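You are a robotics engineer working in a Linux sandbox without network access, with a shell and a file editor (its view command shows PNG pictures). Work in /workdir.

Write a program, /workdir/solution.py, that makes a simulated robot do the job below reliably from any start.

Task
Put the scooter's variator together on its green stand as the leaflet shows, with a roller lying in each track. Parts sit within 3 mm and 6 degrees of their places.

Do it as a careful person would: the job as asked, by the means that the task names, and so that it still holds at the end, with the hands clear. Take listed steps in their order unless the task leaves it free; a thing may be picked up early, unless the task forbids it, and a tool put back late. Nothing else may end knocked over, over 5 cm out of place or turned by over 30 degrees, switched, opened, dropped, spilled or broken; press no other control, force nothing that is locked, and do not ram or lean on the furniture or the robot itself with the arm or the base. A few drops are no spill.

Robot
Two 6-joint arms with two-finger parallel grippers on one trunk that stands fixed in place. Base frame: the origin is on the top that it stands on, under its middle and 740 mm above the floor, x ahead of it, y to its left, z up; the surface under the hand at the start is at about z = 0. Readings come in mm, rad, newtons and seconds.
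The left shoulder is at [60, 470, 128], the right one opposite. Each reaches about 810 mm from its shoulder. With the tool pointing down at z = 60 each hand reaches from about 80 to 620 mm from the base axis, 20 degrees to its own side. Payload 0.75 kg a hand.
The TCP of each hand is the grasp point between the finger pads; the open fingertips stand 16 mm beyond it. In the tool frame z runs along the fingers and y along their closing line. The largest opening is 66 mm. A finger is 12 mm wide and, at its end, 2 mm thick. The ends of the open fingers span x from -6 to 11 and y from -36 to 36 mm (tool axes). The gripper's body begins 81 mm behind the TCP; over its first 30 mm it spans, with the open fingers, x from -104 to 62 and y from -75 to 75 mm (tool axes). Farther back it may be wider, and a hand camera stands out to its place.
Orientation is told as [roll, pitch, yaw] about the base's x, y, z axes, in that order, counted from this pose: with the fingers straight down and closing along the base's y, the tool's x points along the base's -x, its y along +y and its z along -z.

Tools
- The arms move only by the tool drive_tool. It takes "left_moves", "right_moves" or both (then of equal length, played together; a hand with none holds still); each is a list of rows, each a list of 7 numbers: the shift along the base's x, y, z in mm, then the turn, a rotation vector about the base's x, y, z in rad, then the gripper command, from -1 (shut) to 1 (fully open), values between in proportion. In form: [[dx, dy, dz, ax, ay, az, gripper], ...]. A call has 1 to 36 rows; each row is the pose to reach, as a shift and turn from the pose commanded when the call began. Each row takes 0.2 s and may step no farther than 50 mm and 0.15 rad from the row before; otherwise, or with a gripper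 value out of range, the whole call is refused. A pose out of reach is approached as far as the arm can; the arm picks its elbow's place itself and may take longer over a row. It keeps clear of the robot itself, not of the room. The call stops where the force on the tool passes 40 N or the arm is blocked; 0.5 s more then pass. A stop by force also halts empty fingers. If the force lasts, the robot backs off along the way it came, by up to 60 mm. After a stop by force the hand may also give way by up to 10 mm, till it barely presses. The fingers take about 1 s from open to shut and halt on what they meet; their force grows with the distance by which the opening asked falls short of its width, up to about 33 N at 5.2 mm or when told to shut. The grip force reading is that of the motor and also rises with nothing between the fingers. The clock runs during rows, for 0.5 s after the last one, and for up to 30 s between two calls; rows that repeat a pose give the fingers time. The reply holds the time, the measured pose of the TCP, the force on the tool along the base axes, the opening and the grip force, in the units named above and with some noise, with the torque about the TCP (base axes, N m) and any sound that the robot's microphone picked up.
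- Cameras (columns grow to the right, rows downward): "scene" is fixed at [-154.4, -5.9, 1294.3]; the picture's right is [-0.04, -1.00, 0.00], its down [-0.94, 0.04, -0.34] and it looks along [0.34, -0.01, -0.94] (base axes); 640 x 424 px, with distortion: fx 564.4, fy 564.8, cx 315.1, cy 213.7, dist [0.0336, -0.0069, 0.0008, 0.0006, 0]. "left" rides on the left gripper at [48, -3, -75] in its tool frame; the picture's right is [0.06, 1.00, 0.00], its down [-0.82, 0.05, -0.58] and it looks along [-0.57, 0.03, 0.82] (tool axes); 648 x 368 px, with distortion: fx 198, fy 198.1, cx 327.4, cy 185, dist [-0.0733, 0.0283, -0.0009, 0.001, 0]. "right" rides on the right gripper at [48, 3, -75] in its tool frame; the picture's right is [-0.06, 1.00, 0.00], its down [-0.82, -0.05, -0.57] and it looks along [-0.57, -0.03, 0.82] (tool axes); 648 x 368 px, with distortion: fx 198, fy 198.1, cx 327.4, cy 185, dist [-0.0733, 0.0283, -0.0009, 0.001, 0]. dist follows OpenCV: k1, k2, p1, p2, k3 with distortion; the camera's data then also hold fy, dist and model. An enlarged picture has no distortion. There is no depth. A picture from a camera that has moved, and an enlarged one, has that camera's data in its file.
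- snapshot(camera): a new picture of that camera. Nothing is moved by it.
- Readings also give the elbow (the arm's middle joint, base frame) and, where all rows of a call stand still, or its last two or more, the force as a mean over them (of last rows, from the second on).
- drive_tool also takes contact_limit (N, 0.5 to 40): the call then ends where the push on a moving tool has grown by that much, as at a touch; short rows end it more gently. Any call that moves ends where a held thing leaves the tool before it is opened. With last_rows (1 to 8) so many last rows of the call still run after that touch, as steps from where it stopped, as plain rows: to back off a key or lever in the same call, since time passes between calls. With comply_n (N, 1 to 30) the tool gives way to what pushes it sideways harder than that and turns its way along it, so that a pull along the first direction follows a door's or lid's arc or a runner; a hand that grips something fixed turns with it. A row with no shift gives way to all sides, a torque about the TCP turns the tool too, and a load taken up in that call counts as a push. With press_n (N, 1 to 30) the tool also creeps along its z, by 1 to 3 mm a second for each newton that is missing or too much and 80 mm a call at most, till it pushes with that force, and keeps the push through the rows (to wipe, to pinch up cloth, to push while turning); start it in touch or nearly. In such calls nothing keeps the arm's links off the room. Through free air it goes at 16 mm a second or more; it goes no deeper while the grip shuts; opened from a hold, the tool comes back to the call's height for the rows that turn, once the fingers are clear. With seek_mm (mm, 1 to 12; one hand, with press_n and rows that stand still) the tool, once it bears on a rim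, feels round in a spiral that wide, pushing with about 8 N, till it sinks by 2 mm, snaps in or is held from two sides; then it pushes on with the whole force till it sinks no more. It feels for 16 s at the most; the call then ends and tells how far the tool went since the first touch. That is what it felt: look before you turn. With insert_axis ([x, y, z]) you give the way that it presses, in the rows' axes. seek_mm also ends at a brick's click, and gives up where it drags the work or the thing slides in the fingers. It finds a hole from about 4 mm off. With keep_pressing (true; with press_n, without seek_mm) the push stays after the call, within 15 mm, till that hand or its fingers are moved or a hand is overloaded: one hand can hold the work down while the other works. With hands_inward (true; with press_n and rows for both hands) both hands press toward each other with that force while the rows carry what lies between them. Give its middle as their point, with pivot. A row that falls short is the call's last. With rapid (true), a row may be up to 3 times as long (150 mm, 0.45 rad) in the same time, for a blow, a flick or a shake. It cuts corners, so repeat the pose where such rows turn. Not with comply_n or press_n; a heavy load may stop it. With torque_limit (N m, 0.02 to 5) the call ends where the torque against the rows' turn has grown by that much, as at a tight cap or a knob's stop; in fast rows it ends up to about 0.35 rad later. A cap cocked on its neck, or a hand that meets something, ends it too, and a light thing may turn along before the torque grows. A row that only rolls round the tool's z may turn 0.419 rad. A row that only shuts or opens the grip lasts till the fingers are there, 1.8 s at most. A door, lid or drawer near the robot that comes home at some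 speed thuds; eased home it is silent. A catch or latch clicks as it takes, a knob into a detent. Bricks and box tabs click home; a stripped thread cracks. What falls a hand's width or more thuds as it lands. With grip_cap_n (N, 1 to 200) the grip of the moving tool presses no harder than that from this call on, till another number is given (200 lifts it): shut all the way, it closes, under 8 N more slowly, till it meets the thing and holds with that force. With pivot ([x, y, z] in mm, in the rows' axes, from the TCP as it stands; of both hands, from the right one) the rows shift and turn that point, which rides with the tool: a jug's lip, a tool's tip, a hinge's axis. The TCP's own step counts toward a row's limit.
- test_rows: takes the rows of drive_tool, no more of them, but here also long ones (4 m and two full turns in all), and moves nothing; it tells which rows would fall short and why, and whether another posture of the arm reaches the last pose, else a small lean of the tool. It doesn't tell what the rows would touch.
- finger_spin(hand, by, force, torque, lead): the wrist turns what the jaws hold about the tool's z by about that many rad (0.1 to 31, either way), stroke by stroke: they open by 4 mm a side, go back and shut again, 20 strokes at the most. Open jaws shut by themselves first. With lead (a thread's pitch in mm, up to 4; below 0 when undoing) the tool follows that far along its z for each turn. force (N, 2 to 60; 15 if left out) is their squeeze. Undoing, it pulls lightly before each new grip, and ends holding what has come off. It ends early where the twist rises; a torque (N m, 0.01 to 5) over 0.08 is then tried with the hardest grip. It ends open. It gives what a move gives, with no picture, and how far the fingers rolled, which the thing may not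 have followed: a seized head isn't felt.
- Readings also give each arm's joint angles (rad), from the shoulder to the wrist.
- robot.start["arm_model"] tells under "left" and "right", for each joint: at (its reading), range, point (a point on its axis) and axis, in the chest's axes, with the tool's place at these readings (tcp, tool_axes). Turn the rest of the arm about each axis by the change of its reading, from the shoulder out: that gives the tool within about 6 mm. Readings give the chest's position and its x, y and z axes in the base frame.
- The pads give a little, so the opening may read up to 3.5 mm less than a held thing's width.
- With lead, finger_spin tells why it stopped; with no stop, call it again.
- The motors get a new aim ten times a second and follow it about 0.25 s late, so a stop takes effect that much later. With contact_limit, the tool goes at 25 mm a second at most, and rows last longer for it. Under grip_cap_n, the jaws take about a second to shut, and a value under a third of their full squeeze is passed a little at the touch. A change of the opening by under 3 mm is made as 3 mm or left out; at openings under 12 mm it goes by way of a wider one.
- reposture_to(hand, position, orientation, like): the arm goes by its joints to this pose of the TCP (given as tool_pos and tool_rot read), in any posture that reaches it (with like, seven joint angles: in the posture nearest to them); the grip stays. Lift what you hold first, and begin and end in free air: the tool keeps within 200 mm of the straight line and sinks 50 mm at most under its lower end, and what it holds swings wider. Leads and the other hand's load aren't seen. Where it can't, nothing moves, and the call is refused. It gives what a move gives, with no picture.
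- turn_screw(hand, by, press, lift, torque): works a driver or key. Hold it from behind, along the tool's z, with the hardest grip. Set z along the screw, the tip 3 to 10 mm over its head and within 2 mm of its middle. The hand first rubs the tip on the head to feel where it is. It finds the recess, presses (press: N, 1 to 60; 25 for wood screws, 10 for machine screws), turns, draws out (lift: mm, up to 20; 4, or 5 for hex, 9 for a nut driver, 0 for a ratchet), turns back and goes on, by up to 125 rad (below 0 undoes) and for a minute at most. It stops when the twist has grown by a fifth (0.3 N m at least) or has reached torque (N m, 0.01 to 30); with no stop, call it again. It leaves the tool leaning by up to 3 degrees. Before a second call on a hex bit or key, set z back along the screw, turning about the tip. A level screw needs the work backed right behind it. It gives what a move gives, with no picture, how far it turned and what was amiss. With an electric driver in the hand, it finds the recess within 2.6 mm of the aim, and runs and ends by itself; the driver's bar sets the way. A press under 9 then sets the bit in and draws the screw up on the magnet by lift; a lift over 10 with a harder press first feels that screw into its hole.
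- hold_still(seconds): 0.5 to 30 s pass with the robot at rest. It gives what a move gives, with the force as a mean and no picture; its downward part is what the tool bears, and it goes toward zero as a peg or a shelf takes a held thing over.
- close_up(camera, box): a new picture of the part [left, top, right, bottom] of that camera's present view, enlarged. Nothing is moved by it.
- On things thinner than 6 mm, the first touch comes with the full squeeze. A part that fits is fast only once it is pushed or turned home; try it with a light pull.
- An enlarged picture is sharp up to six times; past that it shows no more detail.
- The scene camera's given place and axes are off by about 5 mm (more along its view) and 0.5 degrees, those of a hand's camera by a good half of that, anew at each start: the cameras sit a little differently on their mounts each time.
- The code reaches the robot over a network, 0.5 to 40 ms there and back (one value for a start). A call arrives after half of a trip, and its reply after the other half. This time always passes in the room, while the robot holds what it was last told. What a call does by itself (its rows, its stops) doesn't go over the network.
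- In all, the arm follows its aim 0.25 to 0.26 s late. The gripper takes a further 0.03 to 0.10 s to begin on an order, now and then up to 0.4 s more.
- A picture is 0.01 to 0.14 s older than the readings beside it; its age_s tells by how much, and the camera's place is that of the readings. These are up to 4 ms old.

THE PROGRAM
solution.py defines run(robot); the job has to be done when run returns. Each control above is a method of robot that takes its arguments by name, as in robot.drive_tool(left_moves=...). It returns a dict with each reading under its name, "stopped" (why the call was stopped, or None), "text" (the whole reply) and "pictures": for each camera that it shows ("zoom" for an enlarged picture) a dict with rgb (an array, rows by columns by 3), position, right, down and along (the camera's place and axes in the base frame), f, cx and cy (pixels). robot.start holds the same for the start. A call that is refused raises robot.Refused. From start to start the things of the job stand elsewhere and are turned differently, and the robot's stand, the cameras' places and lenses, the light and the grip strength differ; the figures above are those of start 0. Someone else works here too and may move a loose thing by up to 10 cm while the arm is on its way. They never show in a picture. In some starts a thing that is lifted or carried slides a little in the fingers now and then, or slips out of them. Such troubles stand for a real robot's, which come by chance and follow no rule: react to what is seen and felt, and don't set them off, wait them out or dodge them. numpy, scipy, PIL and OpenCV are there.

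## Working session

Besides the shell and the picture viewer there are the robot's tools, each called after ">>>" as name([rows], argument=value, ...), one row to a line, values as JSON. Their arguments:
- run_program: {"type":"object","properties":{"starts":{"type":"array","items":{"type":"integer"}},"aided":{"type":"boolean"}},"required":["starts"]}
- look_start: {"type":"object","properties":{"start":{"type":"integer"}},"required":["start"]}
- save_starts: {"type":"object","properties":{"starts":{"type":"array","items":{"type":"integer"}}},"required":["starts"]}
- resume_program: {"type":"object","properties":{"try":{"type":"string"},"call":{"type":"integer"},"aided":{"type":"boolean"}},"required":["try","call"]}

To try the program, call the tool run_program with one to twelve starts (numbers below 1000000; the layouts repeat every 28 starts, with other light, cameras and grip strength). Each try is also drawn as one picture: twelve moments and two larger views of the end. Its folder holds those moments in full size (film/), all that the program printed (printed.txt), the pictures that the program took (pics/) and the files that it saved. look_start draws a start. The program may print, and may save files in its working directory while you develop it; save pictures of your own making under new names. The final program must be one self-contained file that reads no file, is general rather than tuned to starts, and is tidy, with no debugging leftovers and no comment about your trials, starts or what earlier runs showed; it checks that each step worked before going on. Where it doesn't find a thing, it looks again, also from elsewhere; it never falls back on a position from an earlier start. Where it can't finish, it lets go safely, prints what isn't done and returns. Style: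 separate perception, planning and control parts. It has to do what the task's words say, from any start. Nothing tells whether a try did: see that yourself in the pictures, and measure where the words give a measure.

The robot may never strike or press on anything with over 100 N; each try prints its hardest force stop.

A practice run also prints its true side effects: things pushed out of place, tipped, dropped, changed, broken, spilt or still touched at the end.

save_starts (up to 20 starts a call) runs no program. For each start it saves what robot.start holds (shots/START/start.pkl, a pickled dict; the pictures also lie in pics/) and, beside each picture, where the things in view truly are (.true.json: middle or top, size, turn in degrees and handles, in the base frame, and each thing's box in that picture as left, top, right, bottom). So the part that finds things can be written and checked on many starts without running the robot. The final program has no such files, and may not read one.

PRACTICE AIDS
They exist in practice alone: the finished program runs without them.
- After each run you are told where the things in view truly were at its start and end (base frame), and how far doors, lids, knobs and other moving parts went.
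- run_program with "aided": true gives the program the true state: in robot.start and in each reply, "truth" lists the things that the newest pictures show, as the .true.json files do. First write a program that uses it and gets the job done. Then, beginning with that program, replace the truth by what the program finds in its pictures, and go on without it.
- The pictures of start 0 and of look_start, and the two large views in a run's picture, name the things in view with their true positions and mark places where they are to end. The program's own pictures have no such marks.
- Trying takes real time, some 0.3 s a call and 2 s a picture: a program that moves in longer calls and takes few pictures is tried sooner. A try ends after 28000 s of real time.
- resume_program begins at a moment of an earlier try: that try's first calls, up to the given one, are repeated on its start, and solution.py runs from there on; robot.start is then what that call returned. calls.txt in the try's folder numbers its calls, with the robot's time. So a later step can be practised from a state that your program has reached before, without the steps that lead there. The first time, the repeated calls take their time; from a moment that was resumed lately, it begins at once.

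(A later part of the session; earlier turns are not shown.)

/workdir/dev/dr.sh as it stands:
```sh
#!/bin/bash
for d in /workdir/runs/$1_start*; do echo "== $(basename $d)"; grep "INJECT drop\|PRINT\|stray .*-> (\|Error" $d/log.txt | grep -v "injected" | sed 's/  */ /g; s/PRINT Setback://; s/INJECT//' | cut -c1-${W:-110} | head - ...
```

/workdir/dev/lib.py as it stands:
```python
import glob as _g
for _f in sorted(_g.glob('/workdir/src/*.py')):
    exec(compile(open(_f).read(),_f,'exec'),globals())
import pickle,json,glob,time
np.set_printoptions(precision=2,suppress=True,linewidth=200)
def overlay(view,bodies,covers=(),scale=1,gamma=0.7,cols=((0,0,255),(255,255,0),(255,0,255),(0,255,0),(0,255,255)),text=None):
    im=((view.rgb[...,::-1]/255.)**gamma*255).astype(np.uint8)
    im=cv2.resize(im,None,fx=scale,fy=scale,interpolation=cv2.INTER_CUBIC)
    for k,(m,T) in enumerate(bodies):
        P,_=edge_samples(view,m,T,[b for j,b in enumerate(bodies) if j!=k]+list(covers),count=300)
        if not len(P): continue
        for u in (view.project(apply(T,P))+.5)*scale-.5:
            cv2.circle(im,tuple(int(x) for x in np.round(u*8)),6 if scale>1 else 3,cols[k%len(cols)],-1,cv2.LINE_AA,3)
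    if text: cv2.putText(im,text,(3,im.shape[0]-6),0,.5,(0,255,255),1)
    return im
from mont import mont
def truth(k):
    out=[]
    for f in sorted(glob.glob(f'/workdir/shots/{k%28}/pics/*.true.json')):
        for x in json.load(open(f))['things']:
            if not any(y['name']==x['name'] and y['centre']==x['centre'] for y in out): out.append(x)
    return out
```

>>> run_program(starts=[1,2,3,4,10,18])

```text
start 1: the program ran to its end; ended at 867 s after 689 calls; force stops 0; side effects: vario roller on the floor; picture: runs/025_start1/film.png
truly, at the start (base frame, mm): pulley boss middle [136.0, -41.0, 19.0], turned -134.0 degrees; roller weight middle [308.0, -76.0, 18.0], turned -45.0 degrees; roller weight middle [122.0, 36.0, 9.0], turned -18.0 degrees; roller weight middle [331.0, 91.0, 18.0], turned 0.0 degrees; roller weight middle [102.0, -85.0, 9.0], turned -157.0 degrees; roller weight middle [51.0, -103.0, 9.0], turned -172.0 degrees; roller weight middle [290.0, 68.0, 18.0], turned -34.0 degrees; slide piece middle [342.0, -4.0, 17.0], turned 112.0 degrees; slide piece middle [426.0, 105.0, 17.0], turned -126.0 degrees; slide piece middle [458.0, 44.0, 17.0], turned -104.0 degrees; ramp plate middle [310.0, -395.0, 23.0], turned -90.0 degrees; thrust collar middle [464.0, -75.0, 13.0], turned 69.0 degrees; variator pulley middle [325.0, -180.0, 47.0], turned -90.0 degrees; variator job board middle [340.0, -180.0, 15.0], turned -90.0 degrees; leaflet middle [603.0, -186.0, 133.0], turned -91.0 degrees
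truly, at the end (base frame, mm): pulley boss middle [325.0, -180.0, 44.0], turned -168.0 degrees; roller weight middle [313.0, -158.0, 54.0], turned -60.0 degrees; roller weight middle [301.0, -180.0, 54.0], turned 0.0 degrees; roller weight middle [338.0, -201.0, 54.0], turned -60.0 degrees; roller weight middle [337.0, -159.0, 54.0], turned -120.0 degrees; roller weight middle [313.0, -201.0, 54.0], turned 60.0 degrees; slide piece middle [356.0, -162.0, 62.0], turned 29.0 degrees; slide piece middle [326.0, -215.0, 62.0], turned -90.0 degrees; slide piece middle [294.0, -162.0, 62.0], turned 153.0 degrees; ramp plate middle [310.0, -395.0, 23.0], turned -90.0 degrees; thrust collar middle [464.0, -75.0, 13.0], turned 69.0 degrees; variator pulley middle [325.0, -180.0, 47.0], turned -90.0 degrees; variator job board middle [340.0, -180.0, 15.0], turned -90.0 degrees; yellow cloth middle [304.0, -678.0, 20.0], its own corners [[371.0, -580.0, 1.0], [299.0, -641.0, 1.0], [166.0, -679.0, 1.0], [406.0, -753.0, 1.0]], 32% lying open; leaflet middle [603.0, -186.0, 133.0], turned -91.0 degrees
Setback: the held thing left the tool (injected)
Setback: the held thing left the tool (injected)
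Setback: the held thing left the tool (injected)
Setback: a roller is not seen in its seat
Setback: a roller is not where it was
Setback: a roller is not where it was
Setback: a roller is not where it was
Setback: the fingers do not get round a roller
Setback: a roller is not where it was
Setback: the fingers do not get round a roller
Setback: a roller is not where it was
Setback: the fingers missed a roller
Not done; still to be fitted: roller, plate, collar

start 2: the program ran to its end; ended at 847 s after 597 calls; force stops 0; side effects: none; picture: runs/025_start2/film.png
truly, at the start (base frame, mm): pulley boss middle [247.0, -225.0, 28.0], turned 72.0 degrees; roller weight middle [71.0, 18.0, 9.0], turned 20.0 degrees; roller weight middle [105.0, -125.0, 9.0], turned 68.0 degrees; roller weight middle [225.0, 183.0, 18.0], turned -136.0 degrees; roller weight middle [106.0, 147.0, 9.0], turned 124.0 degrees; roller weight middle [84.0, -68.0, 9.0], turned 67.0 degrees; roller weight middle [188.0, 205.0, 18.0], turned 95.0 degrees; slide piece middle [293.0, 40.0, 17.0], turned 75.0 degrees; slide piece middle [319.0, 135.0, 17.0], turned 61.0 degrees; slide piece middle [413.0, 98.0, 17.0], turned 121.0 degrees; ramp plate middle [260.0, -295.0, 23.0], turned -90.0 degrees; thrust collar middle [385.0, 39.0, 13.0], turned -3.0 degrees; variator pulley middle [275.0, -80.0, 47.0], turned -90.0 degrees; variator job board middle [290.0, -80.0, 15.0], turned -90.0 degrees; leaflet middle [566.0, -54.0, 133.0], turned -91.0 degrees
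truly, at the end (base frame, mm): pulley boss middle [275.0, -80.0, 44.0], turned 85.0 degrees; roller weight middle [262.0, -101.0, 54.0], turned -120.0 degrees; roller weight middle [287.0, -101.0, 54.0], turned 120.0 degrees; slide piece middle [306.0, -62.0, 62.0], turned 30.0 degrees; slide piece middle [245.0, -63.0, 62.0], turned 150.0 degrees; slide piece middle [275.0, -115.0, 62.0], turned -90.0 degrees; ramp plate middle [275.0, -79.0, 69.0], turned -90.0 degrees; thrust collar middle [275.0, -80.0, 78.0], turned -31.0 degrees; yellow cloth middle [254.0, -577.0, 20.0], its own corners [[322.0, -480.0, 1.0], [249.0, -541.0, 1.0], [116.0, -579.0, 1.0], [356.0, -653.0, 1.0]], 32% lying open; variator pulley middle [275.0, -80.0, 47.0], turned -90.0 degrees; variator job board middle [290.0, -80.0, 15.0], turned -90.0 degrees
Setback: the held thing left the tool (injected)
Setback: the held thing left the tool (injected)
Setback: the held thing left the tool (injected)
Setback: the held thing left the tool (injected)
Setback: the held thing left the tool (injected)
The variator is put together.

start 3: the program ran to its end; ended at 803 s after 564 calls; force stops 0; side effects: none; picture: runs/025_start3/film.png
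truly, at the start (base frame, mm): pulley boss middle [149.0, -111.0, 19.0], turned -71.0 degrees; roller weight middle [282.0, -313.0, 18.0], turned 131.0 degrees; roller weight middle [190.0, -1.0, 9.0], turned -121.0 degrees; roller weight middle [284.0, 82.0, 18.0], turned -153.0 degrees; roller weight middle [226.0, -121.0, 18.0], turned -137.0 degrees; roller weight middle [223.0, -228.0, 18.0], turned 148.0 degrees; roller weight middle [207.0, 85.0, 18.0], turned -60.0 degrees; slide piece middle [440.0, -68.0, 17.0], turned -167.0 degrees; slide piece middle [455.0, 84.0, 17.0], turned 25.0 degrees; slide piece middle [362.0, 99.0, 17.0], turned 42.0 degrees; ramp plate middle [310.0, -395.0, 23.0], turned -90.0 degrees; thrust collar middle [445.0, -103.0, 13.0], turned -6.0 degrees; variator pulley middle [325.0, -180.0, 47.0], turned -90.0 degrees; variator job board middle [340.0, -180.0, 15.0], turned -90.0 degrees; leaflet middle [619.0, -142.0, 133.0], turned -88.0 degrees
truly, at the end (base frame, mm): roller weight middle [349.0, -180.0, 54.0], turned 179.0 degrees; roller weight middle [300.0, -180.0, 54.0], turned 180.0 degrees; roller weight middle [337.0, -201.0, 54.0], turned -60.0 degrees; roller weight middle [313.0, -159.0, 54.0], turned 120.0 degrees; roller weight middle [337.0, -159.0, 54.0], turned -121.0 degrees; roller weight middle [312.0, -201.0, 54.0], turned -120.0 degrees; slide piece middle [355.0, -162.0, 62.0], turned 30.0 degrees; slide piece middle [325.0, -216.0, 62.0], turned -90.0 degrees; slide piece middle [294.0, -162.0, 62.0], turned 150.0 degrees; ramp plate middle [325.0, -180.0, 69.0], turned -90.0 degrees; thrust collar middle [325.0, -180.0, 78.0], turned -7.0 degrees; variator pulley middle [325.0, -180.0, 47.0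], turned -90.0 degrees; variator job board middle [340.0, -180.0, 15.0], turned -90.0 degrees; yellow cloth middle [304.0, -678.0, 20.0], its own corners [[371.0, -580.0, 1.0], [299.0, -641.0, 1.0], [166.0, -679.0, 1.0], [406.0, -753.0, 1.0]], 32% lying open; leaflet middle [619.0, -142.0, 133.0], turned -88.0 degrees
Setback: the held thing left the tool (injected)
Setback: the held thing left the tool (injected)
Setback: the held thing left the tool (injected)
Setback: the held thing left the tool (injected)
The variator is put together.

start 4: the program ran to its end; ended at 905 s after 653 calls; force stops 0; side effects: none; picture: runs/025_start4/film.png
truly, at the start (base frame, mm): pulley boss middle [160.0, -240.0, 19.0], turned 133.0 degrees; roller weight middle [217.0, -319.0, 18.0], turned -115.0 degrees; roller weight middle [158.0, 5.0, 9.0], turned 89.0 degrees; roller weight middle [235.0, 107.0, 18.0], turned -48.0 degrees; roller weight middle [155.0, 51.0, 9.0], turned -112.0 degrees; roller weight middle [110.0, -177.0, 9.0], turned -31.0 degrees; roller weight middle [347.0, 97.0, 18.0], turned -168.0 degrees; slide piece middle [436.0, -140.0, 17.0], turned 82.0 degrees; slide piece middle [458.0, 64.0, 17.0], turned 40.0 degrees; slide piece middle [361.0, 70.0, 17.0], turned -15.0 degrees; ramp plate middle [310.0, -395.0, 23.0], turned -90.0 degrees; thrust collar middle [434.0, -365.0, 13.0], turned -117.0 degrees; variator pulley middle [325.0, -180.0, 47.0], turned -90.0 degrees; variator job board middle [340.0, -180.0, 15.0], turned -90.0 degrees; leaflet middle [605.0, -207.0, 133.0], turned -89.0 degrees
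truly, at the end (base frame, mm): roller weight middle [349.0, -180.0, 54.0], turned -180.0 degrees; roller weight middle [313.0, -159.0, 54.0], turned 121.0 degrees; roller weight middle [312.0, -202.0, 54.0], turned 60.0 degrees; roller weight middle [337.0, -201.0, 54.0], turned 120.0 degrees; slide piece middle [355.0, -162.0, 62.0], turned 30.0 degrees; slide piece middle [325.0, -216.0, 62.0], turned -88.0 degrees; slide piece middle [294.0, -163.0, 62.0], turned 150.0 degrees; ramp plate middle [325.0, -180.0, 69.0], turned -90.0 degrees; thrust collar middle [325.0, -180.0, 78.0], turned -77.0 degrees; variator pulley middle [325.0, -180.0, 47.0], turned -90.0 degrees; variator job board middle [340.0, -180.0, 15.0], turned -90.0 degrees; yellow cloth middle [304.0, -677.0, 20.0], its own corners [[372.0, -580.0, 1.0], [300.0, -641.0, 1.0], [166.0, -679.0, 1.0], [406.0, -753.0, 1.0]], 32% lying open; leaflet middle [605.0, -207.0, 133.0], turned -89.0 degrees
Setback: the held thing left the tool (injected)
Setback: the held thing left the tool (injected)
Setback: the held thing left the tool (injected)
Setback: there is no way to take a slide
Setback: there is no way to take a slide
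Setback: a slide looks different each time
Setback: the held thing left the tool (injected)
Setback: the held thing left the tool (injected)
The variator is put together.

start 10: the program ran to its end; ended at 390 s after 628 calls; force stops 0; side effects: none; picture: runs/025_start10/film.png
truly, at the start (base frame, mm): pulley boss middle [234.0, 63.0, 29.0], turned -94.0 degrees; roller weight middle [214.0, -59.0, 18.0], turned -48.0 degrees; roller weight middle [185.0, -1.0, 7.0], turned 122.0 degrees; roller weight middle [195.0, 212.0, 9.0], turned 65.0 degrees; roller weight middle [183.0, -164.0, 7.0], turned -57.0 degrees; roller weight middle [173.0, 159.0, 9.0], turned 18.0 degrees; roller weight middle [241.0, 196.0, 18.0], turned -59.0 degrees; slide piece middle [433.0, 39.0, 17.0], turned 151.0 degrees; slide piece middle [443.0, 209.0, 17.0], turned -158.0 degrees; slide piece middle [365.0, 149.0, 17.0], turned -122.0 degrees; ramp plate middle [310.0, -295.0, 23.0], turned -90.0 degrees; thrust collar middle [364.0, -221.0, 13.0], turned -173.0 degrees; yellow cloth middle [304.0, -578.0, 20.0], its own corners [[371.0, -480.0, 1.0], [299.0, -541.0, 1.0], [166.0, -579.0, 1.0], [406.0, -653.0, 1.0]], 32% lying open; variator pulley middle [325.0, -80.0, 47.0], turned -90.0 degrees; variator job board middle [340.0, -80.0, 15.0], turned -90.0 degrees
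truly, at the end (base frame, mm): pulley boss middle [354.0, -83.0, 68.0], turned -103.0 degrees; roller weight middle [214.0, -59.0, 18.0], turned -48.0 degrees; roller weight middle [185.0, -1.0, 7.0], turned 122.0 degrees; roller weight middle [195.0, 212.0, 9.0], turned 65.0 degrees; roller weight middle [183.0, -164.0, 7.0], turned -57.0 degrees; roller weight middle [173.0, 159.0, 9.0], turned 18.0 degrees; roller weight middle [241.0, 196.0, 18.0], turned -59.0 degrees; slide piece middle [433.0, 39.0, 17.0], turned 151.0 degrees; slide piece middle [443.0, 209.0, 17.0], turned -158.0 degrees; slide piece middle [365.0, 149.0, 17.0], turned -123.0 degrees; ramp plate middle [310.0, -295.0, 23.0], turned -90.0 degrees; thrust collar middle [364.0, -221.0, 13.0], turned -173.0 degrees; yellow cloth middle [304.0, -578.0, 20.0], its own corners [[371.0, -480.0, 1.0], [299.0, -541.0, 1.0], [166.0, -579.0, 1.0], [406.0, -653.0, 1.0]], 32% lying open; variator pulley middle [325.0, -80.0, 47.0], turned -90.0 degrees; variator job board middle [340.0, -80.0, 15.0], turned -90.0 degrees
Setback: the held thing left the tool (injected)
Setback: a boss is not where it was
Setback: there is no way to take a boss
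Setback: a boss is not where it was
Setback: no loose boss is in sight
Setback: a boss is not where it was
Setback: a boss is not where it was
Setback: a boss is not where it was
Setback: a boss is not where it was
Not done; still to be fitted: boss, roller, roller, roller, roller, roller, roller, slide, slide, slide, plate, collar

start 18: the program ran to its end; ended at 1088 s after 825 calls; force stops 0; side effects: none; picture: runs/025_start18/film.png
truly, at the start (base frame, mm): pulley boss middle [214.0, -93.0, 28.0], turned 89.0 degrees; roller weight middle [283.0, -29.0, 18.0], turned 115.0 degrees; roller weight middle [210.0, -245.0, 18.0], turned 158.0 degrees; roller weight middle [283.0, 67.0, 18.0], turned -38.0 degrees; roller weight middle [213.0, -3.0, 18.0], turned 121.0 degrees; roller weight middle [245.0, 47.0, 18.0], turned 87.0 degrees; roller weight middle [320.0, 102.0, 18.0], turned 138.0 degrees; slide piece middle [492.0, -86.0, 6.0], turned 177.0 degrees; slide piece middle [470.0, -1.0, 17.0], turned -153.0 degrees; slide piece middle [363.0, 65.0, 17.0], turned 85.0 degrees; ramp plate middle [310.0, -395.0, 23.0], turned -90.0 degrees; thrust collar middle [463.0, -331.0, 13.0], turned 145.0 degrees; variator pulley middle [325.0, -180.0, 47.0], turned -90.0 degrees; variator job board middle [340.0, -180.0, 15.0], turned -90.0 degrees; leaflet middle [611.0, -193.0, 133.0], turned -92.0 degrees
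truly, at the end (base frame, mm): pulley boss middle [325.0, -180.0, 44.0], turned 63.0 degrees; roller weight middle [313.0, -159.0, 54.0], turned -62.0 degrees; roller weight middle [350.0, -180.0, 54.0], turned 180.0 degrees; roller weight middle [313.0, -201.0, 54.0], turned 60.0 degrees; roller weight middle [338.0, -158.0, 54.0], turned 60.0 degrees; roller weight middle [300.0, -180.0, 54.0], turned 0.0 degrees; roller weight middle [337.0, -201.0, 54.0], turned 120.0 degrees; slide piece middle [356.0, -162.0, 62.0], turned 30.0 degrees; slide piece middle [325.0, -215.0, 62.0], turned -90.0 degrees; slide piece middle [295.0, -162.0, 62.0], turned 150.0 degrees; ramp plate middle [325.0, -179.0, 69.0], turned -90.0 degrees; thrust collar middle [325.0, -180.0, 78.0], turned 176.0 degrees; variator pulley middle [325.0, -180.0, 47.0], turned -90.0 degrees; variator job board middle [340.0, -180.0, 15.0], turned -90.0 degrees; yellow cloth middle [304.0, -677.0, 20.0], its own corners [[372.0, -580.0, 1.0], [300.0, -641.0, 1.0], [166.0, -679.0, 1.0], [406.0, -753.0, 1.0]], 32% lying open; leaflet middle [611.0, -193.0, 133.0], turned -92.0 degrees
Setback: the held thing left the tool (injected)
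Setback: the held thing left the tool (injected)
Setback: the fingers do not get round a roller
Setback: the held thing left the tool (injected)
Setback: a slide is not where it was
Setback: there is no way to take a slide
Setback: a slide is not where it was
Setback: the fingers do not get round a slide
Setback: a slide is not where it was
The variator is put together.
```

```bash
cd /workdir; N=22 W=120 dev/dr.sh 025
```

```text
== 025_start1
 89 98  drop roller (-41,16,100)
224 249 stray roller (13,4,62) -> (21.6,-0.2,66.4) z(-0.0,-1.0,0.0) fit 0.82 618 col 0.80
227 257 hovstray roller (22,-0,66) -> (20.9,1.2,60.9) z(0.0,-1.0,-0.0) fit 0.80 542 col 0.91
340 430  drop roller (13,-20,79)
409 533  drop slide (-29,19,92)
495 638  a roller is not seen in its seat
514 650 stray roller (3,14,62) -> (11.0,20.0,62.0) z(-0.9,0.5,-0.1) fit 0.73 478 col 0.70
517 657  a roller is not where it was
535 672 stray roller (5,13,62) -> (10.8,20.5,62.2) z(-0.9,0.5,0.0) fit 0.70 374 col 0.68
538 679  a roller is not where it was
556 693 stray roller (3,14,62) -> (11.2,20.2,61.8) z(-0.9,0.5,-0.1) fit 0.78 474 col 0.68
559 701  a roller is not where it was
577 715 stray roller (3,14,63) -> (10.8,20.0,62.4) z(0.9,-0.5,0.1) fit 0.76 620 col 0.70
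580 722 hovstray roller (11,20,62) -> (10.4,19.0,60.1) z(-0.9,0.5,-0.0) fit 0.83 647 col 0.87
585 732  the fingers do not get round a roller
603 744 stray roller (5,13,62) -> (11.2,20.2,61.6) z(0.9,-0.5,0.1) fit 0.73 467 col 0.71
606 752  a roller is not where it was
624 766 stray roller (3,14,62) -> (11.5,21.4,55.8) z(0.9,-0.5,-0.0) fit 0.76 526 col 0.74
627 773 hovstray roller (11,21,56) -> (9.6,18.0,59.3) z(-0.9,0.5,0.0) fit 0.90 196 col 0.93
632 783  the fingers do not get round a roller
650 795 stray roller (5,13,62) -> (12.1,21.5,55.0) z(-0.9,0.5,-0.0) fit 0.90 298 col 0.74
653 806 hovstray roller (12,22,55) -> (13.2,21.3,61.4) z(-0.9,0.5,-0.0) fit 0.77 598 col 0.70
== 025_start10
 56 54  drop boss (4,-1,131)
 78 74  a boss is not where it was
134 108 stray boss (-0,1,62) -> (-30.8,3.7,51.2) z(-1.0,0.0,0.2) fit 0.72 132 col 0.80
134 108  there is no way to take a boss
182 132 stray boss (0,0,62) -> (-9.8,-26.7,59.2) z(-0.4,-0.8,0.4) fit 0.59 201 col 0.80
185 139  a boss is not where it was
434 271  no loose boss is in sight
478 286 stray boss (-0,1,62) -> (-0.4,-1.6,80.1) z(0.0,0.1,1.0) fit 0.61 350 col 0.80
481 297  a boss is not where it was
524 314 stray boss (-0,0,63) -> (-0.3,3.0,80.8) z(-0.0,-0.2,1.0) fit 0.59 363 col 0.80
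527 324  a boss is not where it was
574 347 stray boss (0,0,62) -> (-9.6,-26.2,58.6) z(-0.3,-0.9,0.4) fit 0.59 190 col 0.80
577 354  a boss is not where it was
622 372 stray boss (-0,0,62) -> (-0.4,-2.8,79.9) z(0.0,0.2,1.0) fit 0.58 355 col 0.80
625 382  a boss is not where it was
628 390 PRINT Not done; still to be fitted: boss, roller, roller, roller, roller, roller, roller, slide, slide, slide, p
== 025_start18
119 144  drop roller (-11,22,110)
141 160 stray roller (-16,8,63) -> (-15.9,8.2,65.4) z(-0.5,-0.9,-0.1) fit 0.79 707 col 0.86
144 168 hovstray roller (-16,8,65) -> (-15.8,8.3,65.0) z(-0.5,-0.9,-0.1) fit 0.92 375 col 0.78
213 272  drop roller (-10,-21,71)
238 286 stray roller (-15,-19,63) -> (-13.6,-22.5,58.0) z(-0.6,0.3,-0.7) fit 0.74 898 col 0.95
241 295 hovstray roller (-14,-23,58) -> (-13.8,-22.1,57.5) z(0.6,-0.3,0.7) fit 0.78 766 col 0.85
245 307  the fingers do not get round a roller
268 321 stray roller (-15,-18,63) -> (-13.4,-22.5,58.0) z(0.6,-0.3,0.7) fit 0.73 901 col 0.96
271 331 hovstray roller (-13,-22,58) -> (-14.1,-21.9,57.7) z(-0.6,0.3,-0.7) fit 0.67 1001 col 0.88
274 343 hovstray roller (-14,-22,58) -> (-13.9,-21.9,57.9) z(-0.6,0.3,-0.7) fit 0.82 823 col 0.87
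410 581  drop slide (31,19,107)
441 600 stray slide (1,16,63) -> (0.3,15.6,64.4) z(-0.6,-0.3,0.7) fit 0.62 789 col 0.83
444 606  a slide is not where it was
473 624 stray slide (1,16,63) -> (0.4,16.1,64.2) z(-0.6,-0.3,0.7) fit 0.62 790 col 0.84
476 630 hovstray slide (0,16,64) -> (1.3,11.2,58.5) z(-0.7,0.4,-0.6) fit 0.61 274 col 0.74
476 630  there is no way to take a slide
505 649 stray slide (1,15,63) -> (0.0,15.8,64.1) z(-0.6,-0.3,0.7) fit 0.63 787 col 0.85
508 655  a slide is not where it was
537 674 stray slide (1,16,63) -> (0.0,16.0,64.0) z(-0.6,-0.3,0.7) fit 0.62 787 col 0.84
540 680 hovstray slide (0,16,64) -> (0.4,14.5,63.9) z(-0.1,-0.9,-0.5) fit 0.66 395 col 0.69
545 692  the fingers do not get round a slide
574 708 stray slide (1,15,63) -> (-0.4,16.1,63.8) z(-0.7,-0.2,0.7) fit 0.66 747 col 0.85
== 025_start2
 63 56  drop boss (-0,-2,121)
160 169  drop roller (-11,21,116)
184 184 stray roller (-9,22,62) -> (-12.6,22.9,58.0) z(0.6,0.3,-0.7) fit 0.77 902 col 0.95
187 192 hovstray roller (-13,23,58) -> (-12.9,23.5,57.7) z(0.6,0.4,-0.7) fit 0.63 991 col 0.89
242 295  drop roller (-26,-1,80)
267 310 stray roller (-26,4,62) -> (-28.0,0.7,58.6) z(0.1,0.8,-0.6) fit 0.74 836 col 0.98
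270 319 hovstray roller (-28,1,59) -> (-28.1,0.7,58.7) z(0.0,0.8,-0.6) fit 0.64 962 col 0.95
370 485  drop slide (30,17,97)
401 503 stray slide (26,15,62) -> (27.4,15.7,62.1) z(0.5,0.3,-0.8) fit 0.74 490 col 0.77
404 510 hovstray slide (27,16,62) -> (26.7,15.6,62.7) z(0.5,0.3,-0.8) fit 0.77 407 col 0.75
581 830  drop collar (-1,1,95)
597 848 PRINT The variator is put together.
== 025_start3
132 162  drop roller (-18,26,113)
156 178 stray roller (-6,22,63) -> (-10.1,22.0,58.5) z(0.6,0.3,-0.7) fit 0.75 898 col 0.88
159 185 hovstray roller (-10,22,59) -> (-10.1,21.7,58.1) z(0.6,0.3,-0.7) fit 0.64 989 col 0.77
236 326  drop roller (-11,-22,111)
263 340 stray roller (-30,-18,63) -> (-28.4,-15.9,65.1) z(1.0,-0.2,-0.0) fit 0.67 671 col 0.79
266 347 hovstray roller (-28,-16,65) -> (-28.9,-15.7,63.8) z(1.0,-0.2,-0.0) fit 0.88 358 col 0.73
323 439  drop slide (30,19,117)
354 461 stray slide (15,8,63) -> (15.5,7.9,64.8) z(-0.8,-0.5,-0.3) fit 0.56 686 col 0.88
357 468 hovstray slide (16,8,65) -> (14.8,8.7,66.4) z(-0.9,-0.4,-0.3) fit 0.70 470 col 0.71
509 730  drop plate (-9,-109,89)
564 803 PRINT The variator is put together.
== 025_start4
101 120  drop roller (-58,15,94)
236 331  drop roller (13,-21,118)
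267 364  drop slide (31,18,106)
298 382 stray slide (19,12,62) -> (15.6,9.9,67.0) z(-1.0,-0.2,0.0) fit 0.66 552 col 0.84
298 382  there is no way to take a slide
326 399 stray slide (19,12,62) -> (15.5,9.8,69.1) z(-1.0,-0.2,0.0) fit 0.58 563 col 0.83
329 405 hovstray slide (16,10,69) -> (16.4,10.8,66.3) z(1.0,0.2,-0.0) fit 0.78 412 col 0.61
332 413 hovstray slide (16,11,66) -> (15.7,10.1,67.3) z(-1.0,-0.2,0.1) fit 0.65 422 col 0.85
335 421 hovstray slide (16,10,67) -> (15.4,10.8,66.1) z(-1.0,-0.2,0.0) fit 0.88 290 col 0.63
335 421  there is no way to take a slide
364 440 stray slide (19,11,62) -> (15.5,9.7,67.0) z(-1.0,-0.2,0.0) fit 0.63 552 col 0.85
367 446 hovstray slide (15,10,67) -> (15.6,10.1,67.0) z(-1.0,-0.2,0.1) fit 0.67 418 col 0.87
370 455 hovstray slide (16,10,67) -> (14.6,8.3,67.1) z(-1.0,-0.2,-0.0) fit 0.73 323 col 0.64
373 460 hovstray slide (15,8,67) -> (15.3,8.3,70.1) z(1.0,0.2,-0.1) fit 0.62 476 col 0.78
376 466 hovstray slide (15,8,70) -> (12.1,5.4,72.4) z(-1.0,-0.2,-0.0) fit 0.79 217 col 0.80
379 474 hovstray slide (12,5,72) -> (15.9,9.8,64.7) z(-1.0,-0.2,0.0) fit 0.68 465 col 0.79
382 482 hovstray slide (16,10,65) -> (24.7,11.9,57.0) z(-0.3,-0.9,-0.1) fit 0.80 175 col 0.71
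382 482  a slide looks different each time
411 500 stray slide (19,12,62) -> (15.5,10.1,66.8) z(-1.0,-0.2,0.0) fit 0.62 557 col 0.84
414 507 hovstray slide (16,10,67) -> (15.9,9.7,68.5) z(-1.0,-0.2,0.0) fit 0.74 415 col 0.83
566 768  drop plate (-1,-1,100)
590 798  drop collar (17,-31,101)
```

```bash
cd /workdir/dev; export OMP_NUM_THREADS=1; python replay.py 025_start1:224,227 025_start10:134,182,185,478 025_start18:441,444,476,540 025_start4:298,332
```

```text
(no output)
```

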